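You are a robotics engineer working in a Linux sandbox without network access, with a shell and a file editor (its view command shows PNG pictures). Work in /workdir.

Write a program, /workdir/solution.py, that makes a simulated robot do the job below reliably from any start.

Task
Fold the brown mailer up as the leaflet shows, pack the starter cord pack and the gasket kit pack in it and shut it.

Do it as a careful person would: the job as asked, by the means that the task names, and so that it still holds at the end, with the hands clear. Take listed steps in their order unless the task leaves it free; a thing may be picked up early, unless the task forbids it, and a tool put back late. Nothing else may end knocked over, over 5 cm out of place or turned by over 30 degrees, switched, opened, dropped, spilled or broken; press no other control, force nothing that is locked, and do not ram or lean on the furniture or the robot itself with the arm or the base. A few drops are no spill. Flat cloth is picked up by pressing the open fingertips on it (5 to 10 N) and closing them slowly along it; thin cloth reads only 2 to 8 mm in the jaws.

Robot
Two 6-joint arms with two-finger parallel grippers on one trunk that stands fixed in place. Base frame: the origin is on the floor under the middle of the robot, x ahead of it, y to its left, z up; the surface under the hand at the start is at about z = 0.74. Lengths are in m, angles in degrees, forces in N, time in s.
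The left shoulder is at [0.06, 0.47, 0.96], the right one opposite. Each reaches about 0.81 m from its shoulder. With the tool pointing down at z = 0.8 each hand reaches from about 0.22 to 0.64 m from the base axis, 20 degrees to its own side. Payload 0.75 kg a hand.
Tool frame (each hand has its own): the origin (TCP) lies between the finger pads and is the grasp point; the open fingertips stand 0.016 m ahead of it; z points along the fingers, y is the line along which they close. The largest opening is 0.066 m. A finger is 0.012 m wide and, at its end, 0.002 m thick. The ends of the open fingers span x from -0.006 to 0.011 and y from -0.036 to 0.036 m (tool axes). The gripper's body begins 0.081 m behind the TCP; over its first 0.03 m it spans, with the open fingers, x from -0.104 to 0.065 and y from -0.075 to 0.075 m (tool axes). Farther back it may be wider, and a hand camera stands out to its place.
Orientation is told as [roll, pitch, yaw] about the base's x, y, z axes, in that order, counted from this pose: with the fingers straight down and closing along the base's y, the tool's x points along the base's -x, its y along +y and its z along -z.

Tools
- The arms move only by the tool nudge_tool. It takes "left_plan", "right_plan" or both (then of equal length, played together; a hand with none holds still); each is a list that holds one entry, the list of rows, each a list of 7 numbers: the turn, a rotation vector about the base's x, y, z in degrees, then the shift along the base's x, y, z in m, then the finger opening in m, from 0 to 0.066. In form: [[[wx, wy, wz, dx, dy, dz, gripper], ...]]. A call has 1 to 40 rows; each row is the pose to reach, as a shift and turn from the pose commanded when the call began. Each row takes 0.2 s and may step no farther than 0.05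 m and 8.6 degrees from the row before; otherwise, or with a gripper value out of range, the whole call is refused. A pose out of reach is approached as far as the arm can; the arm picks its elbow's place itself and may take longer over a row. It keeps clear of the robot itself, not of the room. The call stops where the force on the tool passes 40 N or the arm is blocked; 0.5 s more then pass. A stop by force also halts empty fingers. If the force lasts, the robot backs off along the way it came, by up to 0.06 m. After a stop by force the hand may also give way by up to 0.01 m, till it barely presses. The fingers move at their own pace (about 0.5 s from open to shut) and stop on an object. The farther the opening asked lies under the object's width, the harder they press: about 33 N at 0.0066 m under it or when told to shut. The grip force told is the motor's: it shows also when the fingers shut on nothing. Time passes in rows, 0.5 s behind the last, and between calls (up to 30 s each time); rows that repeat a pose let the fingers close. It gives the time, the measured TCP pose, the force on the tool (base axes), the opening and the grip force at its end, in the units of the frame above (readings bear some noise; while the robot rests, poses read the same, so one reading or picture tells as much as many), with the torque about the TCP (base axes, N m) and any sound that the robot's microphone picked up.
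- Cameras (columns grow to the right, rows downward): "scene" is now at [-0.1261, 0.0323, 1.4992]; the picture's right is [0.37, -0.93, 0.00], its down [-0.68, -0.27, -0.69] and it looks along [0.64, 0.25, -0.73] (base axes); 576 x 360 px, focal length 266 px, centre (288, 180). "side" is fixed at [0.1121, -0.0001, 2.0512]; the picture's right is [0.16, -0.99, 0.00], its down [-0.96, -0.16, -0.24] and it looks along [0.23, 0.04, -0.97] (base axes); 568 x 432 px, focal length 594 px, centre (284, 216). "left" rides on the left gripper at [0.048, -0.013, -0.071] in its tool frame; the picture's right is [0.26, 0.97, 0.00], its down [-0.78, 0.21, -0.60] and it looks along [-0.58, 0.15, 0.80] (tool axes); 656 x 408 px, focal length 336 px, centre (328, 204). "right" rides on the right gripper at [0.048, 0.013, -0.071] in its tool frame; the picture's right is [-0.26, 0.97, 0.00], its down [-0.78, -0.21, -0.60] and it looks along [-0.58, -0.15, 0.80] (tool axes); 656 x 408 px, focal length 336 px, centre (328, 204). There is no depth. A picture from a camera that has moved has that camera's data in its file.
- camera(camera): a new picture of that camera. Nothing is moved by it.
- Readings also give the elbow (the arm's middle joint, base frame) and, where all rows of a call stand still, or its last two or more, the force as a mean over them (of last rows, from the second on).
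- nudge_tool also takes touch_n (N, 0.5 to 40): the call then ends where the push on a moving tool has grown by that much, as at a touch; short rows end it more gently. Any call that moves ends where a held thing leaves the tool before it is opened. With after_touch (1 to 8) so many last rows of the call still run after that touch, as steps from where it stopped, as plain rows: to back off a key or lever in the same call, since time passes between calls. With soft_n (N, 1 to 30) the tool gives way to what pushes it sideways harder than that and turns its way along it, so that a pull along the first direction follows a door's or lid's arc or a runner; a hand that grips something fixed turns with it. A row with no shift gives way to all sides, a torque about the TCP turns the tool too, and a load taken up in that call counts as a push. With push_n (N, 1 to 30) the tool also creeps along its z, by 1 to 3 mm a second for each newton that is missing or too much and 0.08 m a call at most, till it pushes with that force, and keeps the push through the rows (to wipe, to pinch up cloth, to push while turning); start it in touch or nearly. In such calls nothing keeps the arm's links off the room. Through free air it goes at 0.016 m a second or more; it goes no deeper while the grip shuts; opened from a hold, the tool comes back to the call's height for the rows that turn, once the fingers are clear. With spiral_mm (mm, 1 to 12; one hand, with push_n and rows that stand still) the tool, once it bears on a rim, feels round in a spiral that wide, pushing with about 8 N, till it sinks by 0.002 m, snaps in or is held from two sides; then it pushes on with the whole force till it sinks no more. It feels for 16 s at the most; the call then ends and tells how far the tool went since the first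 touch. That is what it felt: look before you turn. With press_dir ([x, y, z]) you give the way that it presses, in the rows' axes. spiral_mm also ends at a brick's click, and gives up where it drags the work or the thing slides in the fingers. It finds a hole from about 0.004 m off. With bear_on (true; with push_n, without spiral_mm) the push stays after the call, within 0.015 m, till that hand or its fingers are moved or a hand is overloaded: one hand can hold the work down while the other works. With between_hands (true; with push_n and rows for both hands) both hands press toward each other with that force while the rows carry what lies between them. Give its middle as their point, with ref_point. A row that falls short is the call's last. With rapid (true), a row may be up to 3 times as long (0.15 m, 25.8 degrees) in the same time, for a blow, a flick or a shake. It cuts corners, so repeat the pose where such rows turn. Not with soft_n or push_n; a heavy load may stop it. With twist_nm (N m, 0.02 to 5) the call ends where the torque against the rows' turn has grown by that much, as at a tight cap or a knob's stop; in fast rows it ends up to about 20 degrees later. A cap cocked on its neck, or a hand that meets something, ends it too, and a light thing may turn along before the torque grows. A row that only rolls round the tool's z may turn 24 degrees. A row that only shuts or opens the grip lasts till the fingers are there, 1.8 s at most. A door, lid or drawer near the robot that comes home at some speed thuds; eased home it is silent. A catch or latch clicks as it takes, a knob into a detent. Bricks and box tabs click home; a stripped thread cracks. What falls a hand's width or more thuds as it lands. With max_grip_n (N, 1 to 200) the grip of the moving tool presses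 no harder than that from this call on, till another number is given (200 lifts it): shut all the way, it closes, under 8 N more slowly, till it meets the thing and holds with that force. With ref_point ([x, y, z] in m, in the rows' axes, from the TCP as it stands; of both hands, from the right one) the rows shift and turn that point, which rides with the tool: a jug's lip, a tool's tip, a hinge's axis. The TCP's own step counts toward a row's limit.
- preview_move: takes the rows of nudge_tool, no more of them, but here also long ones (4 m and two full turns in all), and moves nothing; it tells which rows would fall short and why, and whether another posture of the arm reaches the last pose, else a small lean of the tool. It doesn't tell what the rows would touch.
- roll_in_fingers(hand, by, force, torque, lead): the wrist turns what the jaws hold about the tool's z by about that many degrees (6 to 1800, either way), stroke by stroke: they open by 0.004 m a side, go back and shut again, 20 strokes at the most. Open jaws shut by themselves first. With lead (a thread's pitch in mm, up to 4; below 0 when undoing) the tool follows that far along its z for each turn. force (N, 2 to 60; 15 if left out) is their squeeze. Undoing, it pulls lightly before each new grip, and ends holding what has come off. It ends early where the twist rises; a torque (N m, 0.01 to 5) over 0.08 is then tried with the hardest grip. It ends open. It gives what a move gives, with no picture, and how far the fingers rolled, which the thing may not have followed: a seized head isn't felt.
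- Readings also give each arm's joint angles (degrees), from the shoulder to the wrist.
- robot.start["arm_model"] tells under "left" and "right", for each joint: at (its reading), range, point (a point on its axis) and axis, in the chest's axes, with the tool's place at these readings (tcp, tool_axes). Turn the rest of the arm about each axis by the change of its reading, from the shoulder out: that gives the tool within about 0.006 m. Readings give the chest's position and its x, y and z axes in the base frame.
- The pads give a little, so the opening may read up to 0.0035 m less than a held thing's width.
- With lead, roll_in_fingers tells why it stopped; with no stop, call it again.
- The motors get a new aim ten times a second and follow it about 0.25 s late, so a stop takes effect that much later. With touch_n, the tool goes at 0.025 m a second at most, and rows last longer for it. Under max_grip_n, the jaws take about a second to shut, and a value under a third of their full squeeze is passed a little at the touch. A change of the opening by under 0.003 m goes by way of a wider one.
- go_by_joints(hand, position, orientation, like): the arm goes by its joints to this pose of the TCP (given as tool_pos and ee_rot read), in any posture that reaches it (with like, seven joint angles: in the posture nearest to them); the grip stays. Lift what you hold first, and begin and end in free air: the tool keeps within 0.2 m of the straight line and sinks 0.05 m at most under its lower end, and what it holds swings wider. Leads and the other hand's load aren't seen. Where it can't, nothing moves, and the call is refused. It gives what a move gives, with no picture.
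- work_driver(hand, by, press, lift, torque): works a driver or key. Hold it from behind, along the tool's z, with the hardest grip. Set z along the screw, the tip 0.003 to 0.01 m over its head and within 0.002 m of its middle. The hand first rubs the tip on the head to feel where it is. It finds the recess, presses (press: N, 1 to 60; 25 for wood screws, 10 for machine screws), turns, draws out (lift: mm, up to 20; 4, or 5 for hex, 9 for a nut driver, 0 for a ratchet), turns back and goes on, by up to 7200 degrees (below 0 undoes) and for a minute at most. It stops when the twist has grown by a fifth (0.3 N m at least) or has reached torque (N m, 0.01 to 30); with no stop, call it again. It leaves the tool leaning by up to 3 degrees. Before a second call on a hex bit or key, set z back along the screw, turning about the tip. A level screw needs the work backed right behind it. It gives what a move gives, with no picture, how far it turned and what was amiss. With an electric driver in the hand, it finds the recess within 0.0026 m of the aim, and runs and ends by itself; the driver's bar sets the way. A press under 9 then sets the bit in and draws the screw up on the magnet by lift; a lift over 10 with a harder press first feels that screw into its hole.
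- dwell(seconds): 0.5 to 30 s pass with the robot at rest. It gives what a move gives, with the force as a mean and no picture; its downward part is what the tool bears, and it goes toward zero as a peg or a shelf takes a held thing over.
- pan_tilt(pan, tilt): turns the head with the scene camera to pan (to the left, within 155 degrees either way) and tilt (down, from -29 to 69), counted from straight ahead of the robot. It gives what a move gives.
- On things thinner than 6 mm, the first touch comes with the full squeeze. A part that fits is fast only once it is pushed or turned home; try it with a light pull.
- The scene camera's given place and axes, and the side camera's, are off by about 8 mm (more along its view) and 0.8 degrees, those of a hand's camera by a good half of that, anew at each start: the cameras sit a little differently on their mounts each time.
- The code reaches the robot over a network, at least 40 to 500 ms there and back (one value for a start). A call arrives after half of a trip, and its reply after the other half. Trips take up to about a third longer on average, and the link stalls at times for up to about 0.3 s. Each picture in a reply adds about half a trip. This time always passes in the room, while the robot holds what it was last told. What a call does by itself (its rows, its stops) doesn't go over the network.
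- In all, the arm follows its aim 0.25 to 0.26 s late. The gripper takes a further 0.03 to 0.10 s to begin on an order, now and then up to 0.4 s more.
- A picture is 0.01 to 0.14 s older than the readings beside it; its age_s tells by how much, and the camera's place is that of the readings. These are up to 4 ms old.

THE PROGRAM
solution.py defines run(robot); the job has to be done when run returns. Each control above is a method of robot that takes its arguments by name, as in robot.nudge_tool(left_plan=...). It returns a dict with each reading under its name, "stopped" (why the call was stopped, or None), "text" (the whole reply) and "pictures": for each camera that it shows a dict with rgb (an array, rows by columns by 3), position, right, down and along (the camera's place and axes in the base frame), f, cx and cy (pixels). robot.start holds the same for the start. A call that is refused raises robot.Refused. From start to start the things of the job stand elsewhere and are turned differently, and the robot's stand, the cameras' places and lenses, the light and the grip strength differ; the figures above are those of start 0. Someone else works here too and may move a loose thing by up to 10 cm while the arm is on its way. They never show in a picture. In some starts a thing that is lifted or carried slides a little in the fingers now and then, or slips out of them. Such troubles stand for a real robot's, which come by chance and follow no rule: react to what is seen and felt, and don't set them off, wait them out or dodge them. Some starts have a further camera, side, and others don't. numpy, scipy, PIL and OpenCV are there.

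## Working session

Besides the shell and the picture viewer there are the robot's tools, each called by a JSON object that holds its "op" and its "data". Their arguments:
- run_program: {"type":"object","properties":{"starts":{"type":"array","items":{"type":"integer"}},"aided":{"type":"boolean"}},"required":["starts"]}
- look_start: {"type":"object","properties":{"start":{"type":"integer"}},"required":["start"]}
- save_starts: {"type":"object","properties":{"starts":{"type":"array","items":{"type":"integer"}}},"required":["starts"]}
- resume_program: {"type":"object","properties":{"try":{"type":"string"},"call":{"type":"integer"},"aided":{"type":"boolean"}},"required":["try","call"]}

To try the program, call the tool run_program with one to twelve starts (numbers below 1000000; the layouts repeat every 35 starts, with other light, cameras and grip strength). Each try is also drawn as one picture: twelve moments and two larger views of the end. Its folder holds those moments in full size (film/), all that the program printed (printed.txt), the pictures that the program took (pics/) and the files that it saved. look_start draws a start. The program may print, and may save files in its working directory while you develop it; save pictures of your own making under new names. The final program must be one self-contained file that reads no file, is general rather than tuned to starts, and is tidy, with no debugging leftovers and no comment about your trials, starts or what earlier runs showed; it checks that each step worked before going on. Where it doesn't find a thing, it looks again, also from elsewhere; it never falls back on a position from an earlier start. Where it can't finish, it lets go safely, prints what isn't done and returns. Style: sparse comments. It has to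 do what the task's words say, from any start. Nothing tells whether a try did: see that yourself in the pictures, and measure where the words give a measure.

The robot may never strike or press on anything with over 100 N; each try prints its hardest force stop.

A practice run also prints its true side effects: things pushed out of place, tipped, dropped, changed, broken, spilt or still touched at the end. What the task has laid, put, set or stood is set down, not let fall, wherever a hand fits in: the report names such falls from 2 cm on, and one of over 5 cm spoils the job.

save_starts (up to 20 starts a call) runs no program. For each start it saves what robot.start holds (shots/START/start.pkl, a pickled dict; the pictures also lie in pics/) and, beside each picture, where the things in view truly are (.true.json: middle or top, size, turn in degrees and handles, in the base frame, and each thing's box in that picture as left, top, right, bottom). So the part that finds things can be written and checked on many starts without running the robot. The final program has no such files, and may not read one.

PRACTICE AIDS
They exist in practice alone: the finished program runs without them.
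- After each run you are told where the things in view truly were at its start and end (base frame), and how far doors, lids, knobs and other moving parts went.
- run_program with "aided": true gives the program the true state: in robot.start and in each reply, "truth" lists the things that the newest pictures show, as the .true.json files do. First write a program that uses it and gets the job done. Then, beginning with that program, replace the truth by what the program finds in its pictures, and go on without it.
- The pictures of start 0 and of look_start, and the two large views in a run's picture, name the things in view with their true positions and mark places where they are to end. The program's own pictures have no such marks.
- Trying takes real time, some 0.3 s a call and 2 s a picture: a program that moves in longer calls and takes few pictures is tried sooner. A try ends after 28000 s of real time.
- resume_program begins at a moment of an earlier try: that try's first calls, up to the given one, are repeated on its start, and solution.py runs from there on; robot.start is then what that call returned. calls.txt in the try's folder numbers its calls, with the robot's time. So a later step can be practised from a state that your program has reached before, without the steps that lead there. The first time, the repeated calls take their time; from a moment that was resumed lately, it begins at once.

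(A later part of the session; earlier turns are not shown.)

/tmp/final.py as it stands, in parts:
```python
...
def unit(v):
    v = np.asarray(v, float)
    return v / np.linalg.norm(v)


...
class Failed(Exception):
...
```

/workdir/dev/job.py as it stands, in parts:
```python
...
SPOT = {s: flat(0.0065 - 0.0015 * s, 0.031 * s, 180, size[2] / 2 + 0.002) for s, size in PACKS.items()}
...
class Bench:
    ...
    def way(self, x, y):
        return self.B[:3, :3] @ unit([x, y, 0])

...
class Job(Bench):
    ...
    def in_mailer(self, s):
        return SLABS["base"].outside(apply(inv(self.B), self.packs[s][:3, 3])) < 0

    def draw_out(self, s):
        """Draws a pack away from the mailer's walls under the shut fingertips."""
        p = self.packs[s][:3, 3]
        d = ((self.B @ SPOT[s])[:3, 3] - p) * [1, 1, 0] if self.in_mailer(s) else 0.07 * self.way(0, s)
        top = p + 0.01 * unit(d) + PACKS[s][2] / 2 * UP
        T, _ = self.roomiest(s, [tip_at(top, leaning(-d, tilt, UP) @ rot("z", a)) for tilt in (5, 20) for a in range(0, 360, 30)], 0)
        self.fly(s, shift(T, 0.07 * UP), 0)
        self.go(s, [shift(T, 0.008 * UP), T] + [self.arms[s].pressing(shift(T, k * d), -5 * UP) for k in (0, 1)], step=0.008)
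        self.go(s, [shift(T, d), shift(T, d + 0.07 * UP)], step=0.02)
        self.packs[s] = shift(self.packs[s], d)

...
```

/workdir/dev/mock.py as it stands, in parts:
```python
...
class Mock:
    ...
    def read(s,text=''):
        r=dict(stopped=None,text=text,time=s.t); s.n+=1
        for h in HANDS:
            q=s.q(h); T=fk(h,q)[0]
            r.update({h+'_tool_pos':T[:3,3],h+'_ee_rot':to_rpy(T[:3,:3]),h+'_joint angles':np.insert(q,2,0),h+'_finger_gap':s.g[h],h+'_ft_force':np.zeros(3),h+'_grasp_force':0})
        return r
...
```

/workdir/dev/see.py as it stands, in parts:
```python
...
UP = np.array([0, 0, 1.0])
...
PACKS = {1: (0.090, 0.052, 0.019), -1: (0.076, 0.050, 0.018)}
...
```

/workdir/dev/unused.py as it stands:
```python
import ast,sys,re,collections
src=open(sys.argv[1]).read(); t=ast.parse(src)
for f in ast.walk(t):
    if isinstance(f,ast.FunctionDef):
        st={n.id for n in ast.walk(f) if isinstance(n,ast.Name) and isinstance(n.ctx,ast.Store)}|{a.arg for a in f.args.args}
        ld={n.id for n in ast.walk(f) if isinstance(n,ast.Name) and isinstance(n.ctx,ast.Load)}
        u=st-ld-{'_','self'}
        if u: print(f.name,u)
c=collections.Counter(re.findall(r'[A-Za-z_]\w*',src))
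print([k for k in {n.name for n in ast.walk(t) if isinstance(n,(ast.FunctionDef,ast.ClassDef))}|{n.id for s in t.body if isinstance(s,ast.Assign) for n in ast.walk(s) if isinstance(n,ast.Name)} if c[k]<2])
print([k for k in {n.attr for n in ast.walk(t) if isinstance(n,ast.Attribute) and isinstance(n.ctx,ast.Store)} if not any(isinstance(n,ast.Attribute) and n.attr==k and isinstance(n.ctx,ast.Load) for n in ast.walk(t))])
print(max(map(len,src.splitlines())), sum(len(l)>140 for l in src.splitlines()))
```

{"op": "run_program", "data": {"starts": [20001,20002,20003,20004,20006,20007], "aided": true}}

```text
start 20001: the program ran to its end; ended at 1103 s after 586 calls; force stops 0; side effects: order cord was dropped, not set down; starter cord pack was let fall 7 cm into its place; picture: runs/085_start20001/film.png
truly, at the start (base frame, m): brown mailer middle [0.29, 0.015, 0.741], turned -68.0 degrees; starter cord pack middle [0.433, 0.294, 0.749], turned 45.0 degrees; brown mailer inside top [0.293, 0.017, 0.743], turned -68.0 degrees; gasket kit pack middle [0.417, -0.266, 0.749], turned -83.0 degrees; brown mailer left back ear middle [0.328, 0.154, 0.741], turned to 0.0 degrees (shut 90.0, open 0.0); brown mailer right wall top middle [0.349, -0.134, 0.741], turned to 0.0 degrees (shut 90.0, open 0.0); brown mailer right inner wall middle [0.361, -0.165, 0.741], turned to 0.0 degrees (shut 90.0, open 0.0); brown mailer left outer wall middle [0.244, 0.131, 0.741], turned to -0.0 degrees (shut 90.0, open 0.0); brown mailer right outer wall middle [0.336, -0.101, 0.741], turned to -0.0 degrees (shut 90.0, open 0.0); brown mailer back wall middle [0.372, 0.048, 0.741], turned to -0.0 degrees (shut 90.0, open 0.0); brown mailer left lid wing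 middle [0.413, 0.177, 0.741], turned to 0.0 degrees (shut 90.0, open 0.0); brown mailer right front ear middle [0.252, -0.124, 0.741], turned to -0.0 degrees (shut 90.0, open 0.0); brown mailer left wall top middle [0.231, 0.164, 0.741], turned to 0.0 degrees (shut 90.0, open 0.0); brown mailer lid middle [0.452, 0.079, 0.741], turned to -0.0 degrees (shut 90.0, open 0.0); brown mailer left inner wall middle [0.218, 0.195, 0.741], turned to 0.0 degrees (shut 90.0, open 0.0); brown mailer right back ear middle [0.413, -0.06, 0.741], turned to 0.0 degrees (shut 90.0, open 0.0)
truly, at the end (base frame, m): brown mailer middle [0.396, 0.004, 0.741], turned -92.0 degrees; starter cord pack middle [0.404, 0.036, 0.752], turned -2.0 degrees; brown mailer inside top [0.4, 0.004, 0.743], turned -92.0 degrees; brown mailer left wall top middle [0.399, 0.094, 0.805], turned to 80.5 degrees (shut 90.0, open 0.0); brown mailer right wall top middle [0.394, -0.086, 0.805], turned to 79.5 degrees (shut 90.0, open 0.0); brown mailer left front ear middle [0.366, 0.095, 0.773], turned to 89.5 degrees (shut 90.0, open 0.0); brown mailer left outer wall middle [0.399, 0.097, 0.773], turned to 89.6 degrees (shut 90.0, open 0.0); brown mailer left lid wing middle [0.402, 0.086, 0.779], turned to 89.0 degrees (shut 90.0, open 0.0); brown mailer left inner wall middle [0.399, 0.09, 0.775], turned to 98.8 degrees (shut 90.0, open 0.0); brown mailer right front ear middle [0.36, -0.085, 0.773], turned to 89.5 degrees (shut 90.0, open 0.0); brown mailer right outer wall middle [0.394, -0.09, 0.773], turned to 89.6 degrees (shut 90.0, open 0.0); brown mailer right lid wing middle [0.397, -0.079, 0.779], turned to 89.0 degrees (shut 90.0, open 0.0); brown mailer right inner wall middle [0.394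, -0.083, 0.775], turned to 99.7 degrees (shut 90.0, open 0.0); brown mailer left back ear middle [0.431, 0.093, 0.772], turned to 89.5 degrees (shut 90.0, open 0.0); brown mailer right back ear middle [0.425, -0.087, 0.772], turned to 89.5 degrees (shut 90.0, open 0.0); brown mailer lid middle [0.399, 0.004, 0.802], turned to 92.9 degrees (shut 90.0, open 0.0)
truly, parts that move: brown mailer left back ear turns from 90 (shut) to 0 (open) degrees: 0 at the start, -24.2 to 156.1 on the way, 89.5 at the end; brown mailer right wall top turns from 90 (shut) to 0 (open) degrees: 0 at the start, -1.7 to 95 on the way, 79.5 at the end; brown mailer right inner wall turns from 90 (shut) to 0 (open) degrees: 0 at the start, -0.1 to 111.9 on the way, 99.7 at the end; brown mailer left outer wall turns from 90 (shut) to 0 (open) degrees: -0 at the start, -0 to 90.4 on the way, 89.6 at the end; brown mailer right outer wall turns from 90 (shut) to 0 (open) degrees: -0 at the start, -0 to 90.3 on the way, 89.6 at the end; brown mailer back wall turns from 90 (shut) to 0 (open) degrees: -0 at the start, -0 to 145.3 on the way, 89.5 at the end; brown mailer left lid wing turns from 90 (shut) to 0 (open) degrees: 0 at the start, -0.3 to 96.9 on the way, 89 at the end; brown mailer right front ear turns from 90 (shut) to 0 (open) degrees: -0 at the start, -25.5 to 151.9 on the way, 89.5 at the end

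start 20002: the program ran to its end; ended at 1179 s after 627 calls; force stops 0; side effects: order cord was dropped, not set down; starter cord pack was let fall 8 cm into its place; picture: runs/085_start20002/film.png
truly, at the start (base frame, m): brown mailer middle [0.292, -0.048, 0.741], turned -87.0 degrees; starter cord pack middle [0.353, 0.34, 0.749], turned 175.0 degrees; brown mailer inside top [0.296, -0.047, 0.743], turned -87.0 degrees; gasket kit pack middle [0.443, -0.236, 0.749], turned -179.0 degrees; brown mailer left back ear middle [0.372, 0.072, 0.741], turned to 0.0 degrees (shut 90.0, open 0.0); brown mailer left wall top middle [0.283, 0.112, 0.741], turned to 0.0 degrees (shut 90.0, open 0.0); brown mailer left outer wall middle [0.285, 0.077, 0.741], turned to -0.0 degrees (shut 90.0, open 0.0); brown mailer left inner wall middle [0.281, 0.146, 0.741], turned to 0.0 degrees (shut 90.0, open 0.0); brown mailer right back ear middle [0.385, -0.158, 0.741], turned to 0.0 degrees (shut 90.0, open 0.0); brown mailer right wall top middle [0.301, -0.207, 0.741], turned to 0.0 degrees (shut 90.0, open 0.0); brown mailer right outer wall middle [0.299, -0.172, 0.741], turned to -0.0 degrees (shut 90.0, open 0.0); brown mailer right inner wall middle [0.303, -0.241, 0.741], turned to 0.0 degrees (shut 90.0, open 0.0); brown mailer left lid wing middle [0.461, 0.067, 0.741], turned to 0.0 degrees (shut 90.0, open 0.0); brown mailer right lid wing middle [0.473, -0.143, 0.741], turned to 0.0 degrees (shut 90.0, open 0.0); brown mailer left front ear middle [0.199, 0.062, 0.741], turned to -0.0 degrees (shut 90.0, open 0.0); brown mailer back wall middle [0.38, -0.043, 0.741], turned to -0.0 degrees (shut 90.0, open 0.0)
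truly, at the end (base frame, m): brown mailer middle [0.392, -0.042, 0.741], turned -90.0 degrees; starter cord pack middle [0.399, 0.011, 0.752], turned -180.0 degrees; brown mailer inside top [0.396, -0.042, 0.743], turned -90.0 degrees; gasket kit pack middle [0.524, -0.295, 0.749], turned -180.0 degrees; brown mailer right lid wing middle [0.458, -0.148, 0.859], turned to 0.7 degrees (shut 90.0, open 0.0); brown mailer right wall top middle [0.391, -0.132, 0.805], turned to 80.1 degrees (shut 90.0, open 0.0); brown mailer tuck flap middle [0.467, -0.042, 0.941], turned to -0.3 degrees (shut 90.0, open 0.0); brown mailer left lid wing middle [0.459, 0.063, 0.859], turned to 0.1 degrees (shut 90.0, open 0.0); brown mailer right front ear middle [0.358, -0.132, 0.773], turned to 89.5 degrees (shut 90.0, open 0.0); brown mailer right outer wall middle [0.391, -0.136, 0.773], turned to 89.6 degrees (shut 90.0, open 0.0); brown mailer right inner wall middle [0.391, -0.129, 0.775], turned to 99.2 degrees (shut 90.0, open 0.0); brown mailer right back ear middle [0.425, -0.132, 0.774], turned to 89.5 degrees (shut 90.0, open 0.0); brown mailer lid middle [0.459, -0.042, 0.859], turned to -0.3 degrees (shut 90.0, open 0.0); brown mailer left wall top middle [0.392, 0.048, 0.805], turned to 79.9 degrees (shut 90.0, open 0.0); brown mailer left front ear middle [0.359, 0.048, 0.773], turned to 89.5 degrees (shut 90.0, open 0.0); brown mailer left outer wall middle [0.392, 0.051, 0.773], turned to 89.6 degrees (shut 90.0, open 0.0)
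truly, parts that move: brown mailer left back ear turns from 90 (shut) to 0 (open) degrees: 0 at the start, -25.9 to 155 on the way, 89.5 at the end; brown mailer left wall top turns from 90 (shut) to 0 (open) degrees: 0 at the start, -0.9 to 97.4 on the way, 79.9 at the end; brown mailer left outer wall turns from 90 (shut) to 0 (open) degrees: -0 at the start, -0.1 to 90.3 on the way, 89.6 at the end; brown mailer left inner wall turns from 90 (shut) to 0 (open) degrees: 0 at the start, -0.5 to 112.6 on the way, 99.3 at the end; brown mailer right back ear turns from 90 (shut) to 0 (open) degrees: 0 at the start, -22.8 to 153.4 on the way, 89.5 at the end; brown mailer right wall top turns from 90 (shut) to 0 (open) degrees: 0 at the start, -0.5 to 93.4 on the way, 80.1 at the end; brown mailer right outer wall turns from 90 (shut) to 0 (open) degrees: -0 at the start, -0 to 90 on the way, 89.6 at the end; brown mailer right inner wall turns from 90 (shut) to 0 (open) degrees: 0 at the start, -0.4 to 109.5 on the way, 99.2 at the end

start 20003: the program ran to its end; ended at 1298 s after 590 calls; force stops 0; side effects: gasket kit pack was let fall 4 cm into its place; picture: runs/085_start20003/film.png
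truly, at the start (base frame, m): brown mailer middle [0.258, -0.01, 0.741], turned -64.0 degrees; starter cord pack middle [0.411, 0.305, 0.749], turned 67.0 degrees; brown mailer inside top [0.261, -0.009, 0.743], turned -64.0 degrees; gasket kit pack middle [0.482, -0.265, 0.749], turned 4.0 degrees; brown mailer left lid wing middle [0.369, 0.161, 0.741], turned to 0.0 degrees (shut 90.0, open 0.0); brown mailer tuck flap middle [0.489, 0.102, 0.741], turned to -0.0 degrees (shut 90.0, open 0.0); brown mailer lid middle [0.414, 0.066, 0.741], turned to -0.0 degrees (shut 90.0, open 0.0); brown mailer left back ear middle [0.285, 0.131, 0.741], turned to 0.0 degrees (shut 90.0, open 0.0); brown mailer right outer wall middle [0.312, -0.123, 0.741], turned to -0.0 degrees (shut 90.0, open 0.0); brown mailer right wall top middle [0.328, -0.154, 0.741], turned to 0.0 degrees (shut 90.0, open 0.0); brown mailer right inner wall middle [0.343, -0.185, 0.741], turned to 0.0 degrees (shut 90.0, open 0.0); brown mailer right back ear middle [0.386, -0.076, 0.741], turned to 0.0 degrees (shut 90.0, open 0.0); brown mailer back wall middle [0.337, 0.028, 0.741], turned to -0.0 degrees (shut 90.0, open 0.0); brown mailer right front ear middle [0.23, -0.152, 0.741], turned to -0.0 degrees (shut 90.0, open 0.0); brown mailer right lid wing middle [0.461, -0.028, 0.741], turned to 0.0 degrees (shut 90.0, open 0.0); brown mailer left outer wall middle [0.203, 0.102, 0.741], turned to -0.0 degrees (shut 90.0, open 0.0)
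truly, at the end (base frame, m): brown mailer middle [0.389, 0.004, 0.741], turned -90.0 degrees; starter cord pack middle [0.392, 0.038, 0.752], turned 0.0 degrees; brown mailer inside top [0.393, 0.004, 0.743], turned -90.0 degrees; gasket kit pack middle [0.395, -0.027, 0.752], turned -1.0 degrees; brown mailer left wall top middle [0.389, 0.094, 0.805], turned to 79.7 degrees (shut 90.0, open 0.0); brown mailer right wall top middle [0.388, -0.087, 0.805], turned to 79.9 degrees (shut 90.0, open 0.0); brown mailer left front ear middle [0.356, 0.094, 0.773], turned to 89.5 degrees (shut 90.0, open 0.0); brown mailer left outer wall middle [0.389, 0.097, 0.773], turned to 89.6 degrees (shut 90.0, open 0.0); brown mailer left lid wing middle [0.392, 0.086, 0.779], turned to 89.0 degrees (shut 90.0, open 0.0); brown mailer left inner wall middle [0.389, 0.09, 0.775], turned to 99.5 degrees (shut 90.0, open 0.0); brown mailer right front ear middle [0.354, -0.086, 0.773], turned to 89.5 degrees (shut 90.0, open 0.0); brown mailer right outer wall middle [0.388, -0.09, 0.773], turned to 89.6 degrees (shut 90.0, open 0.0); brown mailer right lid wing middle [0.391, -0.079, 0.779], turned to 89.0 degrees (shut 90.0, open 0.0); brown mailer left back ear middle [0.421, 0.094, 0.772], turned to 89.5 degrees (shut 90.0, open 0.0); brown mailer right inner wall middle [0.388, -0.083, 0.775], turned to 99.4 degrees (shut 90.0, open 0.0); brown mailer right back ear middle [0.42, -0.087, 0.772], turned to 89.5 degrees (shut 90.0, open 0.0)
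truly, parts that move: brown mailer left lid wing turns from 90 (shut) to 0 (open) degrees: 0 at the start, -0.3 to 100.3 on the way, 89 at the end; brown mailer tuck flap turns from 90 (shut) to 0 (open) degrees: -0 at the start, -0.1 to 104.1 on the way, 86.4 at the end; brown mailer lid turns from 90 (shut) to 0 (open) degrees: -0 at the start, -0.8 to 92.9 on the way, 92.9 at the end; brown mailer left back ear turns from 90 (shut) to 0 (open) degrees: 0 at the start, -24.5 to 155.5 on the way, 89.5 at the end; brown mailer right outer wall turns from 90 (shut) to 0 (open) degrees: -0 at the start, -0 to 90.4 on the way, 89.6 at the end; brown mailer right wall top turns from 90 (shut) to 0 (open) degrees: 0 at the start, 0 to 97 on the way, 79.9 at the end; brown mailer right inner wall turns from 90 (shut) to 0 (open) degrees: 0 at the start, -0.1 to 111.8 on the way, 99.4 at the end; brown mailer right back ear turns from 90 (shut) to 0 (open) degrees: 0 at the start, -21.1 to 154.1 on the way, 89.5 at the end

start 20004: the program ran to its end; ended at 1198 s after 661 calls; force stops 1, the hardest at 40 N; side effects: none; picture: runs/085_start20004/film.png
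truly, at the start (base frame, m): brown mailer middle [0.349, -0.063, 0.741], turned -99.0 degrees; starter cord pack middle [0.568, 0.306, 0.749], turned -143.0 degrees; brown mailer inside top [0.353, -0.064, 0.743], turned -99.0 degrees; gasket kit pack middle [0.432, -0.317, 0.749], turned 100.0 degrees; brown mailer left outer wall middle [0.369, 0.06, 0.741], turned to -0.0 degrees (shut 90.0, open 0.0); brown mailer left wall top middle [0.375, 0.095, 0.741], turned to 0.0 degrees (shut 90.0, open 0.0); brown mailer left inner wall middle [0.381, 0.128, 0.741], turned to 0.0 degrees (shut 90.0, open 0.0); brown mailer left front ear middle [0.282, 0.064, 0.741], turned to -0.0 degrees (shut 90.0, open 0.0); brown mailer left back ear middle [0.453, 0.036, 0.741], turned to 0.0 degrees (shut 90.0, open 0.0); brown mailer front wall middle [0.262, -0.049, 0.741], turned to -0.0 degrees (shut 90.0, open 0.0); brown mailer back wall middle [0.436, -0.078, 0.741], turned to -0.0 degrees (shut 90.0, open 0.0); brown mailer right outer wall middle [0.328, -0.186, 0.741], turned to -0.0 degrees (shut 90.0, open 0.0); brown mailer right wall top middle [0.323, -0.221, 0.741], turned to 0.0 degrees (shut 90.0, open 0.0); brown mailer right front ear middle [0.244, -0.162, 0.741], turned to -0.0 degrees (shut 90.0, open 0.0); brown mailer right inner wall middle [0.317, -0.255, 0.741], turned to 0.0 degrees (shut 90.0, open 0.0); brown mailer left lid wing middle [0.538, 0.012, 0.741], turned to 0.0 degrees (shut 90.0, open 0.0)
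truly, at the end (base frame, m): brown mailer middle [0.396, 0.007, 0.741], turned -91.0 degrees; starter cord pack middle [0.398, 0.039, 0.752], turned -179.0 degrees; brown mailer inside top [0.4, 0.007, 0.743], turned -91.0 degrees; gasket kit pack middle [0.4, -0.025, 0.752], turned 179.0 degrees; brown mailer left wall top middle [0.397, 0.097, 0.805], turned to 79.6 degrees (shut 90.0, open 0.0); brown mailer right wall top middle [0.395, -0.083, 0.805], turned to 79.8 degrees (shut 90.0, open 0.0); brown mailer left front ear middle [0.363, 0.097, 0.773], turned to 89.5 degrees (shut 90.0, open 0.0); brown mailer left outer wall middle [0.397, 0.1, 0.773], turned to 89.6 degrees (shut 90.0, open 0.0); brown mailer left lid wing middle [0.4, 0.089, 0.779], turned to 89.0 degrees (shut 90.0, open 0.0); brown mailer left inner wall middle [0.397, 0.093, 0.775], turned to 99.7 degrees (shut 90.0, open 0.0); brown mailer right front ear middle [0.361, -0.083, 0.773], turned to 89.5 degrees (shut 90.0, open 0.0); brown mailer right outer wall middle [0.395, -0.087, 0.773], turned to 89.6 degrees (shut 90.0, open 0.0); brown mailer left back ear middle [0.429, 0.097, 0.772], turned to 89.5 degrees (shut 90.0, open 0.0); brown mailer right lid wing middle [0.398, -0.076, 0.779], turned to 89.0 degrees (shut 90.0, open 0.0); brown mailer right inner wall middle [0.395, -0.08, 0.775], turned to 99.4 degrees (shut 90.0, open 0.0); brown mailer right back ear middle [0.427, -0.084, 0.772], turned to 89.5 degrees (shut 90.0, open 0.0)
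truly, parts that move: brown mailer left outer wall turns from 90 (shut) to 0 (open) degrees: -0 at the start, -0.1 to 90.4 on the way, 89.6 at the end; brown mailer left wall top turns from 90 (shut) to 0 (open) degrees: 0 at the start, -0.9 to 97.3 on the way, 79.6 at the end; brown mailer left inner wall turns from 90 (shut) to 0 (open) degrees: 0 at the start, -0.1 to 108.1 on the way, 99.7 at the end; brown mailer left front ear turns from 90 (shut) to 0 (open) degrees: -0 at the start, -25.1 to 152.7 on the way, 89.5 at the end; brown mailer left back ear turns from 90 (shut) to 0 (open) degrees: 0 at the start, -21 to 156.5 on the way, 89.5 at the end; brown mailer front wall turns from 90 (shut) to 0 (open) degrees: -0 at the start, -0 to 145.3 on the way, 86 at the end; brown mailer back wall turns from 90 (shut) to 0 (open) degrees: -0 at the start, -0 to 145.3 on the way, 89.6 at the end; brown mailer right outer wall turns from 90 (shut) to 0 (open) degrees: -0 at the start, -0 to 90.3 on the way, 89.6 at the end

start 20006: the program ran to its end; ended at 1088 s after 600 calls; force stops 0; side effects: starter cord pack was let fall 5 cm into its place; picture: runs/085_start20006/film.png
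truly, at the start (base frame, m): brown mailer middle [0.323, -0.021, 0.741], turned -91.0 degrees; starter cord pack middle [0.474, 0.273, 0.749], turned 131.0 degrees; brown mailer inside top [0.327, -0.021, 0.743], turned -91.0 degrees; gasket kit pack middle [0.506, -0.216, 0.749], turned -143.0 degrees; brown mailer left inner wall middle [0.326, 0.174, 0.741], turned to 0.0 degrees (shut 90.0, open 0.0); brown mailer left wall top middle [0.326, 0.139, 0.741], turned to 0.0 degrees (shut 90.0, open 0.0); brown mailer left back ear middle [0.412, 0.093, 0.741], turned to 0.0 degrees (shut 90.0, open 0.0); brown mailer left outer wall middle [0.325, 0.104, 0.741], turned to -0.0 degrees (shut 90.0, open 0.0); brown mailer right outer wall middle [0.321, -0.146, 0.741], turned to -0.0 degrees (shut 90.0, open 0.0); brown mailer right wall top middle [0.32, -0.18, 0.741], turned to 0.0 degrees (shut 90.0, open 0.0); brown mailer right inner wall middle [0.32, -0.215, 0.741], turned to 0.0 degrees (shut 90.0, open 0.0); brown mailer right back ear middle [0.408, -0.137, 0.741], turned to 0.0 degrees (shut 90.0, open 0.0); brown mailer left lid wing middle [0.5, 0.082, 0.741], turned to 0.0 degrees (shut 90.0, open 0.0); brown mailer right front ear middle [0.234, -0.134, 0.741], turned to -0.0 degrees (shut 90.0, open 0.0); brown mailer left front ear middle [0.238, 0.096, 0.741], turned to -0.0 degrees (shut 90.0, open 0.0); brown mailer back wall middle [0.411, -0.022, 0.741], turned to -0.0 degrees (shut 90.0, open 0.0)
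truly, at the end (base frame, m): brown mailer middle [0.394, 0.007, 0.741], turned -89.0 degrees; starter cord pack middle [0.398, 0.04, 0.752], turned 1.0 degrees; brown mailer inside top [0.398, 0.007, 0.743], turned -89.0 degrees; gasket kit pack middle [0.399, -0.025, 0.752], turned 1.0 degrees; brown mailer left wall top middle [0.393, 0.097, 0.805], turned to 79.4 degrees (shut 90.0, open 0.0); brown mailer right wall top middle [0.395, -0.084, 0.805], turned to 80.4 degrees (shut 90.0, open 0.0); brown mailer left front ear middle [0.359, 0.096, 0.773], turned to 89.5 degrees (shut 90.0, open 0.0); brown mailer left outer wall middle [0.393, 0.1, 0.773], turned to 89.6 degrees (shut 90.0, open 0.0); brown mailer left lid wing middle [0.396, 0.089, 0.779], turned to 89.0 degrees (shut 90.0, open 0.0); brown mailer left inner wall middle [0.393, 0.093, 0.775], turned to 99.8 degrees (shut 90.0, open 0.0); brown mailer right front ear middle [0.361, -0.084, 0.773], turned to 89.5 degrees (shut 90.0, open 0.0); brown mailer right outer wall middle [0.395, -0.087, 0.773], turned to 89.6 degrees (shut 90.0, open 0.0); brown mailer left back ear middle [0.425, 0.097, 0.772], turned to 89.5 degrees (shut 90.0, open 0.0); brown mailer right lid wing middle [0.397, -0.076, 0.779], turned to 89.0 degrees (shut 90.0, open 0.0); brown mailer right inner wall middle [0.395, -0.08, 0.775], turned to 98.9 degrees (shut 90.0, open 0.0); brown mailer right back ear middle [0.426, -0.083, 0.772], turned to 89.5 degrees (shut 90.0, open 0.0)
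truly, parts that move: brown mailer left inner wall turns from 90 (shut) to 0 (open) degrees: 0 at the start, 0 to 110.5 on the way, 99.8 at the end; brown mailer left wall top turns from 90 (shut) to 0 (open) degrees: 0 at the start, -1.5 to 97.1 on the way, 79.4 at the end; brown mailer left back ear turns from 90 (shut) to 0 (open) degrees: 0 at the start, -21.3 to 154.6 on the way, 89.5 at the end; brown mailer left outer wall turns from 90 (shut) to 0 (open) degrees: -0 at the start, -0 to 90.3 on the way, 89.6 at the end; brown mailer right outer wall turns from 90 (shut) to 0 (open) degrees: -0 at the start, -0 to 90.4 on the way, 89.6 at the end; brown mailer right wall top turns from 90 (shut) to 0 (open) degrees: 0 at the start, -1.4 to 96 on the way, 80.4 at the end; brown mailer right inner wall turns from 90 (shut) to 0 (open) degrees: 0 at the start, -0.2 to 109.3 on the way, 98.9 at the end; brown mailer right back ear turns from 90 (shut) to 0 (open) degrees: 0 at the start, -25.1 to 154.6 on the way, 89.5 at the end

start 20007: the program ran to its end; ended at 1129 s after 611 calls; force stops 0; side effects: none; picture: runs/085_start20007/film.png
truly, at the start (base frame, m): brown mailer middle [0.376, -0.048, 0.741], turned -110.0 degrees; starter cord pack middle [0.449, 0.302, 0.749], turned 96.0 degrees; brown mailer inside top [0.38, -0.05, 0.743], turned -110.0 degrees; gasket kit pack middle [0.574, -0.337, 0.749], turned 15.0 degrees; brown mailer right back ear middle [0.417, -0.186, 0.741], turned to 0.0 degrees (shut 90.0, open 0.0); brown mailer right lid wing middle [0.503, -0.208, 0.741], turned to 0.0 degrees (shut 90.0, open 0.0); brown mailer right wall top middle [0.32, -0.198, 0.741], turned to 0.0 degrees (shut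 90.0, open 0.0); brown mailer right outer wall middle [0.332, -0.165, 0.741], turned to -0.0 degrees (shut 90.0, open 0.0); brown mailer right inner wall middle [0.308, -0.23, 0.741], turned to 0.0 degrees (shut 90.0, open 0.0); brown mailer back wall middle [0.459, -0.079, 0.741], turned to -0.0 degrees (shut 90.0, open 0.0); brown mailer lid middle [0.54, -0.109, 0.741], turned to -0.0 degrees (shut 90.0, open 0.0); brown mailer left front ear middle [0.335, 0.09, 0.741], turned to -0.0 degrees (shut 90.0, open 0.0); brown mailer left outer wall middle [0.42, 0.069, 0.741], turned to -0.0 degrees (shut 90.0, open 0.0); brown mailer tuck flap middle [0.617, -0.138, 0.741], turned to -0.0 degrees (shut 90.0, open 0.0); brown mailer left wall top middle [0.432, 0.102, 0.741], turned to 0.0 degrees (shut 90.0, open 0.0); brown mailer left inner wall middle [0.444, 0.134, 0.741], turned to 0.0 degrees (shut 90.0, open 0.0)
truly, at the end (base frame, m): brown mailer middle [0.395, 0.004, 0.741], turned -91.0 degrees; starter cord pack middle [0.398, 0.038, 0.752], turned -1.0 degrees; brown mailer inside top [0.399, 0.004, 0.743], turned -91.0 degrees; gasket kit pack middle [0.399, -0.027, 0.752], turned -1.0 degrees; brown mailer left wall top middle [0.397, 0.094, 0.805], turned to 79.7 degrees (shut 90.0, open 0.0); brown mailer right wall top middle [0.394, -0.086, 0.805], turned to 79.6 degrees (shut 90.0, open 0.0); brown mailer left front ear middle [0.363, 0.095, 0.773], turned to 89.5 degrees (shut 90.0, open 0.0); brown mailer left outer wall middle [0.397, 0.098, 0.773], turned to 89.6 degrees (shut 90.0, open 0.0); brown mailer right front ear middle [0.36, -0.086, 0.773], turned to 89.5 degrees (shut 90.0, open 0.0); brown mailer right outer wall middle [0.394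, -0.089, 0.773], turned to 89.6 degrees (shut 90.0, open 0.0); brown mailer left lid wing middle [0.4, 0.086, 0.779], turned to 89.0 degrees (shut 90.0, open 0.0); brown mailer left inner wall middle [0.397, 0.091, 0.775], turned to 99.6 degrees (shut 90.0, open 0.0); brown mailer right lid wing middle [0.398, -0.078, 0.779], turned to 89.0 degrees (shut 90.0, open 0.0); brown mailer right inner wall middle [0.394, -0.082, 0.775], turned to 99.6 degrees (shut 90.0, open 0.0); brown mailer left back ear middle [0.429, 0.094, 0.772], turned to 89.5 degrees (shut 90.0, open 0.0); brown mailer right back ear middle [0.426, -0.086, 0.772], turned to 89.5 degrees (shut 90.0, open 0.0)
truly, parts that move: brown mailer right back ear turns from 90 (shut) to 0 (open) degrees: 0 at the start, -22.2 to 153.9 on the way, 89.5 at the end; brown mailer right lid wing turns from 90 (shut) to 0 (open) degrees: 0 at the start, -0.4 to 96.9 on the way, 89 at the end; brown mailer right wall top turns from 90 (shut) to 0 (open) degrees: 0 at the start, 0 to 93.2 on the way, 79.6 at the end; brown mailer right outer wall turns from 90 (shut) to 0 (open) degrees: -0 at the start, -0.1 to 90.4 on the way, 89.6 at the end; brown mailer right inner wall turns from 90 (shut) to 0 (open) degrees: 0 at the start, 0 to 111.1 on the way, 99.6 at the end; brown mailer back wall turns from 90 (shut) to 0 (open) degrees: -0 at the start, -0 to 144.3 on the way, 88.4 at the end; brown mailer lid turns from 90 (shut) to 0 (open) degrees: -0 at the start, -1 to 94.1 on the way, 94 at the end; brown mailer left front ear turns from 90 (shut) to 0 (open) degrees: -0 at the start, -24.8 to 152.4 on the way, 89.5 at the end
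```

```bash
cd /workdir/dev; for s in 20001 20002 20003 20004 20006 20007; do echo "== $s"; sed -n '/8 pack the starter/,/10 crease/p' ../runs/085_start$s/out.txt | grep -vE "OBS (search|review|pack:)|test drop" | cut -c1-125 | head -34; done
```

```text
== 20001
== #408 8 pack the starter cord t=837
#415 room 0.008 l tip (-56,293,282) push (1,0,-1) F10 g66 box(1,-1,-1)  
#420 OBS pick:pack (392,4,-1) 0.82  outerR 
#422 gripped l tip (30,396,8) push (-3,0,3) F8 g50 box(-0,-1,-0)  
#428 held 0.96 0.0008 0.3 l tip (5,168,29) push (0,-1,-0) F10 g50 box(0,-1,-0)  
DROPPED 1 0 0 (4,31,11) tilt 0
   pack 1 False 
   pack 1 (396,36,-1) 
#447 room -0.012 l tip (-54,294,283) push (-0,-0,-1) F4 g66 box(1,-1,-1)  
#452 OBS pick:pack (393,4,-1) 0.81  
#454 gripped l tip (5,28,13) push (-0,1,-1) F16 g50 box(-3,3,-1)  
#455 held 1.00 0.0000 0.0 l tip (3,30,28) push (-1,1,3) F7 g50 box(-3,3,-1)  
#457 down l tip (5,32,11) push (0,-1,0) F5 g50 box(-3,3,-1)  
== #465 9 pack the gasket kit t=908
#469 room 0.007 r tip (-25,-303,276) push (-1,-1,6) F1 g66 box(1,-0,0)  
#474 OBS pick:pack (390,7,-3) 0.79  
#476 gripped r tip (147,-295,9) push (1,0,-2) F10 g48 box(-0,0,0)  
#482 held 0.98 0.0041 1.7 r tip (10,-169,31) push (0,1,-2) F13 g48 box(0,-0,-0)  
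DROPPED -1 0 -0.04 (6,-33,11) tilt 0
   pack -1 False 
   pack -1 (394,-25,-3) 
#501 room -0.011 r tip (-25,-302,280) push (-0,-1,2) F6 g66 box(0,-0,0)  
#506 OBS pick:pack (391,8,-3) 0.79  
#508 gripped r tip (6,-31,14) push (0,1,-2) F8 g48 box(-2,-1,0)  
#509 held 1.00 0.0000 0.0 r tip (5,-31,25) push (-2,-2,5) F8 g48 box(-2,-1,0)  
#511 down r tip (9,-31,14) push (1,1,-2) F9 g48 box(-2,-1,0)  
== #519 10 crease the tuck flap t=972
== 20002
== #424 8 pack the starter cord t=859
#431 room 0.008 l tip (-37,289,282) push (0,-1,0) F4 g66 box(-0,1,-0)  
#436 OBS pick:pack (393,5,1) 0.79  outerR 
#438 gripped l tip (-28,396,11) push (1,0,-7) F8 g50 box(-1,-0,0)  
#444 held 0.96 0.0026 0.4 l tip (7,164,30) push (-1,2,2) F10 g50 box(-0,0,0)  
DROPPED 1 0.025 0 (6,56,11) tilt 0
   pack 1 False 
   pack 1 (397,61,1) 
#463 room -0.015 l tip (-36,288,284) push (0,-0,-2) F4 g66 box(-0,1,-0)  
#472 room -0.015 l tip (-36,315,282) push (1,-1,0) F10 g66 box(0,1,1)  
#481 room -0.016 l tip (-33,338,282) push (-2,1,1) F11 g66 box(1,1,1)  
Trying again: the left hand can't reach [ 0.4  -0.03  0.78]
#494 OBS confirm:slide (395,-45,2) 0.83  
#496 gripped r tip (-60,-40,36) push (1,1,0) F12 g2 box(-2,0,0)  
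#499 slid r tip (-64,-39,86) push (1,1,0) F6 g30 box(-2,2,0)  
   pack 1 (399,58,-0) 
#509 room -0.015 l tip (-43,290,287) push (0,-1,-5) F4 g66 box(-0,1,0)  
#518 room -0.016 l tip (-46,316,283) push (-0,-0,-0) F11 g66 box(0,1,0)  
#527 room -0.017 l tip (-49,339,282) push (0,0,1) F9 g66 box(0,1,1)  
Trying again: the left hand can't reach [ 0.4  -0.03  0.78]
#540 OBS confirm:slide (397,-48,-0) 0.83  
#542 gripped r tip (-59,-38,38) push (0,0,-0) F12 g2 box(-0,2,0)  
#545 slid r tip (-62,-40,85) push (-0,0,2) F6 g30 box(-2,2,0)  
   pack 1 (399,58,0) 
#555 room -0.016 l tip (-45,292,282) push (1,-1,0) F5 g66 box(0,0,0)  
#564 room -0.016 l tip (-43,314,283) push (-0,-0,-0) F5 g66 box(-0,1,0)  
#573 room -0.017 l tip (-45,338,282) push (0,-0,-0) F9 g66 box(0,1,0)  
Trying again: the left hand can't reach [ 0.4  -0.02  0.78]
#586 OBS confirm:slide (395,-47,-0) 0.82  
#588 gripped r tip (-59,-38,38) push (0,-0,-0) F13 g2 box(-0,3,0)  
#591 slid r tip (-63,-40,84) push (0,1,2) F6 g30 box(-2,2,0)  
   pack 1 (401,57,-0) 
#601 room -0.016 l tip (-47,290,283) push (1,-1,-1) F4 g66 box(-0,1,1)  
#610 room -0.017 l tip (-45,313,283) push (0,-0,-1) F7 g66 box(0,1,1)  
== 20003
== #408 8 pack the starter cord t=976
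#415 room 0.008 l tip (-41,292,282) push (1,-1,-1) F5 g66 box(1,-1,-0)  
#420 OBS pick:pack (389,3,-1) 0.83  outerR 
#422 gripped l tip (20,397,9) push (-1,0,1) F6 g50 box(-0,-1,-0)  
#428 held 0.95 0.0023 0.4 l tip (5,165,30) push (0,0,-0) F5 g50 box(0,-1,-0)  
DROPPED 1 0.135 0 (4,167,8) tilt 0
   pack 1 False 
   pack 1 (395,168,-0) 
#447 room 0.002 l tip (-40,291,283) push (-0,-0,-2) F4 g66 box(0,-1,-0)  
#452 OBS pick:pack (389,3,-1) 0.81  outerL 
#454 gripped l tip (7,167,8) push (-1,-0,1) F10 g50 box(0,-1,-0)  
#460 held 0.95 0.0013 0.4 l tip (3,168,28) push (1,-1,1) F8 g50 box(0,-1,-0)  
#462 down l tip (5,32,12) push (0,-0,1) F3 g50 box(0,-1,-0)  
== #470 9 pack the gasket kit t=1070
#474 room 0.007 r tip (-22,-304,282) push (-0,1,-4) F1 g66 box(-0,-1,-0)  
#479 OBS pick:pack (387,6,-2) 0.86  
#481 gripped r tip (149,-296,7) push (0,0,1) F7 g48 box(-0,-0,-0)  
#487 held 0.94 0.0019 1.0 r tip (6,-168,30) push (2,1,-3) F11 g48 box(-0,-0,-0)  
DROPPED -1 0.045 0 (5,-37,11) tilt 180
   pack -1 False 
   pack -1 (390,-29,0) 
#506 room -0.013 r tip (-25,-305,279) push (0,1,0) F6 g66 box(-0,0,-0)  
#511 OBS pick:pack (388,6,-2) 0.85  
#513 gripped r tip (5,-34,13) push (0,0,-2) F17 g48 box(-3,-7,2)  
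#514 held 1.00 0.0000 0.0 r tip (3,-36,26) push (-1,-1,4) F8 g48 box(-3,-7,2)  
#516 down r tip (10,-30,13) push (-0,-0,-1) F6 g48 box(-3,-7,2)  
== #524 10 crease the tuck flap t=1150
== 20004
== #465 8 pack the starter cord t=918
#472 room 0.008 l tip (-44,290,281) push (0,-0,-1) F8 g66 box(0,-2,0)  
#477 OBS pick:pack (392,3,-1) 0.79  
#479 gripped l tip (85,399,8) push (-1,0,1) F3 g50 box(-1,-2,0)  
#485 held 0.94 0.0021 0.7 l tip (4,166,32) push (3,-1,-5) F9 g50 box(0,-2,0)  
DROPPED 1 0.082 0 (5,163,8) tilt 180
   pack 1 False 
   pack 1 (395,164,3) 
#504 room -0.001 l tip (-43,289,279) push (-1,1,2) F3 g66 box(0,-2,0)  
#509 OBS pick:pack (391,3,-1) 0.77  
#511 gripped l tip (4,162,9) push (-0,-0,-1) F9 g50 box(0,-1,0)  
#517 held 0.96 0.0035 0.9 l tip (3,166,29) push (1,0,1) F14 g50 box(0,-1,0)  
#519 down l tip (5,31,16) push (0,-0,-0) F5 g50 box(0,-1,0)  
== #527 9 pack the gasket kit t=991
#531 room 0.007 r tip (-30,-307,286) push (1,2,-10) F2 g66 box(-0,-1,-0)  
#536 OBS pick:pack (390,5,-1) 0.78  
#538 gripped r tip (143,-322,9) push (-0,0,-1) F7 g48 box(0,-0,-0)  
#544 held 0.96 0.0036 0.8 r tip (9,-163,30) push (-0,-1,1) F9 g48 box(-0,-0,-0)  
DROPPED -1 0.1 0 (8,-130,8) tilt 0
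   pack -1 False 
   pack -1 (395,-123,-1) 
#563 room -0.019 r tip (-32,-307,277) push (1,-0,0) F9 g66 box(0,-1,-0)  
#572 room 0.007 r tip (-32,-308,277) push (1,0,1) F4 g66 box(0,-1,-0)  
#577 OBS pick:pack (390,5,-1) 0.78  
#579 gripped r tip (10,-198,9) push (1,-0,-2) F8 g48 box(0,-1,-0)  
#585 held 0.97 0.0025 0.9 r tip (7,-164,29) push (1,-1,0) F10 g48 box(0,-1,-0)  
#587 down r tip (7,-30,15) push (0,-0,-1) F5 g48 box(0,-1,-0)  
== #595 10 crease the tuck flap t=1070
== 20006
== #411 8 pack the starter cord t=827
#419 room 0.008 l tip (-40,294,277) push (-1,-0,1) F8 g66 box(-0,0,0)  
#424 OBS pick:pack (391,5,0) 0.78  
#426 gripped l tip (82,395,9) push (-0,0,-1) F7 g50 box(-1,-1,1)  
#432 held 0.97 0.0100 0.7 l tip (6,166,29) push (-1,1,2) F12 g50 box(-0,0,0)  
DROPPED 1 0.045 0 (2,34,11) tilt 180
   pack 1 False 
   pack 1 (392,38,-2) 
#451 room -0.013 l tip (-41,293,278) push (-0,0,0) F6 g66 box(1,-1,0)  
#456 OBS pick:pack (392,4,-0) 0.76  
#458 gripped l tip (2,31,13) push (-0,0,-1) F14 g50 box(-4,3,-1)  
#459 held 1.00 0.0000 0.0 l tip (-1,34,28) push (-0,0,3) F7 g50 box(-4,3,-1)  
#461 down l tip (5,31,13) push (1,-1,-1) F7 g50 box(-4,3,-1)  
== #469 9 pack the gasket kit t=898
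#473 room 0.007 r tip (-36,-308,277) push (-2,-2,3) F1 g66 box(-0,-0,-0)  
#478 OBS pick:pack (389,6,-1) 0.81  
#480 gripped r tip (139,-300,8) push (1,0,-1) F7 g48 box(-1,1,-0)  
#486 held 0.96 0.0027 1.1 r tip (10,-167,30) push (0,1,-1) F11 g48 box(-0,1,-0)  
DROPPED -1 0.082 0 (6,-164,8) tilt 180
   pack -1 (390,-156,176) 
#505 room -0.001 r tip (-38,-310,279) push (1,1,-1) F7 g66 box(-0,0,-0)  
#510 OBS pick:pack (388,7,-1) 0.81  
#512 gripped r tip (6,-165,8) push (0,0,-0) F10 g48 box(-0,0,-0)  
#518 held 0.94 0.0020 1.1 r tip (6,-167,27) push (0,0,2) F12 g48 box(-1,0,-0)  
#520 down r tip (7,-31,14) push (1,1,-1) F6 g48 box(-1,0,-0)  
== #528 10 crease the tuck flap t=960
== 20007
== #414 8 pack the starter cord t=840
#421 room 0.008 l tip (-47,291,283) push (-0,-0,1) F4 g66 box(0,0,-1)  
#426 OBS pick:pack (388,3,-1) 0.82  outerR 
#428 gripped l tip (54,398,9) push (-1,0,0) F6 g50 box(0,-0,-1)  
#434 held 0.97 0.0020 0.9 l tip (5,166,29) push (0,0,1) F11 g50 box(0,-0,-1)  
DROPPED 1 0.063 0 (3,153,8) tilt 180
   pack 1 False 
   pack 1 (393,155,-0) 
#453 room -0.009 l tip (-47,291,284) push (0,-0,-0) F6 g66 box(0,-0,-1)  
#458 OBS pick:pack (388,2,-1) 0.79  outerL outerR 
#460 gripped l tip (4,153,8) push (0,-0,0) F13 g50 box(0,-0,-1)  
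#466 held 0.97 0.0018 1.0 l tip (5,166,29) push (-0,0,1) F14 g50 box(0,-1,-1)  
#468 down l tip (4,31,15) push (1,-1,-1) F6 g50 box(0,-1,-1)  
== #476 9 pack the gasket kit t=912
#480 room -0.058 r tip (-39,-302,286) push (2,2,-4) F2 g66 box(0,-0,-0)  
#489 room 0.007 r tip (-37,-302,282) push (-0,-0,2) F8 g66 box(0,-0,-0)  
#494 OBS pick:pack (387,5,-1) 0.88  
#496 gripped r tip (191,-405,9) push (-1,-0,1) F12 g48 box(-0,-0,-0)  
#503 held 0.98 0.0019 1.3 r tip (8,-168,29) push (0,0,0) F6 g48 box(0,-1,-0)  
DROPPED -1 0.063 0 (8,-94,89) tilt 1
   pack -1 False 
   pack -1 (391,-147,-1) ERR(393,-89,-1)
#522 room -0.009 r tip (-36,-301,282) push (-1,-0,1) F6 g66 box(0,-0,-0)  
#527 OBS pick:pack (387,6,-1) 0.84  
   pack -1 (392,-146,-1) ERR(393,-89,-1)
#529 gripped r tip (7,-153,7) push (-0,0,1) F11 g48 box(-0,0,-0)  
#535 held 0.98 0.0009 1.4 r tip (8,-167,28) push (0,-0,1) F13 g48 box(-0,-0,-0)  
#537 down r tip (8,-32,11) push (0,0,1) F6 g48 box(-0,-0,-0)  
== #545 10 crease the tuck flap t=1007
```

```bash
cd /workdir/dev; python3 - <<'E'
s=open('job.py').read()
old='''        """Draws a pack away from the mailer's walls under the shut fingertips."""
        p = self.packs[s][:3, 3]
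        d = ((self.B @ SPOT[s])[:3, 3] - p) * [1, 1, 0] if self.in_mailer(s) else 0.07 * self.way(0, s)
        top = p + 0.01 * unit(d) + PACKS[s][2] / 2 * UP
'''
new='''        """Draws a pack over the table, away from the mailer, under the shut fingertips."""
        if self.in_mailer(s):
            raise Failed("there's no room to grip the pack")
        d = 0.07 * self.way(0, s)
        top = self.packs[s][:3, 3] + 0.01 * unit(d) + PACKS[s][2] / 2 * UP
'''
assert old in s
open('job.py','w').write(s.replace(old,new))
E
mkdir -p ../keep/dev_086; cp kin.py model.py see.py track.py arm.py plan.py job.py main.py dev.py ../keep/dev_086/
python3 final.py; python3 unused.py ../solution.py; cp ../solution.py ../keep/final_086.py; diff ../keep/final_074.py ../solution.py; OMP_NUM_THREADS=1 timeout 500 python3 mock.py 2>&1 | tail -5; md5sum ../solution.py; grep -nE "open\(|truth|pickle|self\.st\(" ../solution.py; grep -n "#" ../solution.py
```

```text
['run']
[]
164 13
221a222,223
>         if len(colours) < 20:
>             return np.ones(3, np.float32)
1017c1019
<         for pan, posture in zip((0, 14, -14), LOOKOUTS):
---
>         for pan, posture, enough in zip((0, 14, -14, 0), (*LOOKOUTS, REST), (0.3, 0.3, 0.3, 0.12)):
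1023c1025
<                 if score > 0.3:
---
>                 if score > enough:
1332,1335c1334,1338
<         """Draws a pack away from the mailer's walls under the shut fingertips."""
<         p = self.packs[s][:3, 3]
<         d = ((self.B @ SPOT[s])[:3, 3] - p) * [1, 1, 0] if self.in_mailer(s) else 0.07 * self.way(0, s)
<         top = p + 0.01 * unit(d) + PACKS[s][2] / 2 * UP
---
>         """Draws a pack over the table, away from the mailer, under the shut fingertips."""
>         if self.in_mailer(s):
>             raise Failed("there's no room to grip the pack")
>         d = 0.07 * self.way(0, s)
>         top = self.packs[s][:3, 3] + 0.01 * unit(d) + PACKS[s][2] / 2 * UP
1649c1652
<     except (Failed, robot.Refused) as trouble:
---
>     except Exception as trouble:
The mailer is folded, packed and shut.
mock 672 calls 1035 s sim, 113 s real
963f9e0b97fcf0cc0e690dc0bdfbd012  ../solution.py
94:    # name: parent, a point on the crease, its axis, outline in the flat blank (mm)
377:    # in glare the card loses its colour, but its face outshines the table
858:# heading, tilt and roll of the hand, the camera's distance and the wrist's branch, for the calibration pictures
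1130:        # a flatter ear leaves the wrist more room to roll
1265:            # the upper of the two close creases yields only to a push right next to them
1575:            # the front wall's far ear has to rise clear of the robot's plate, with the lid short of the leaflet
```

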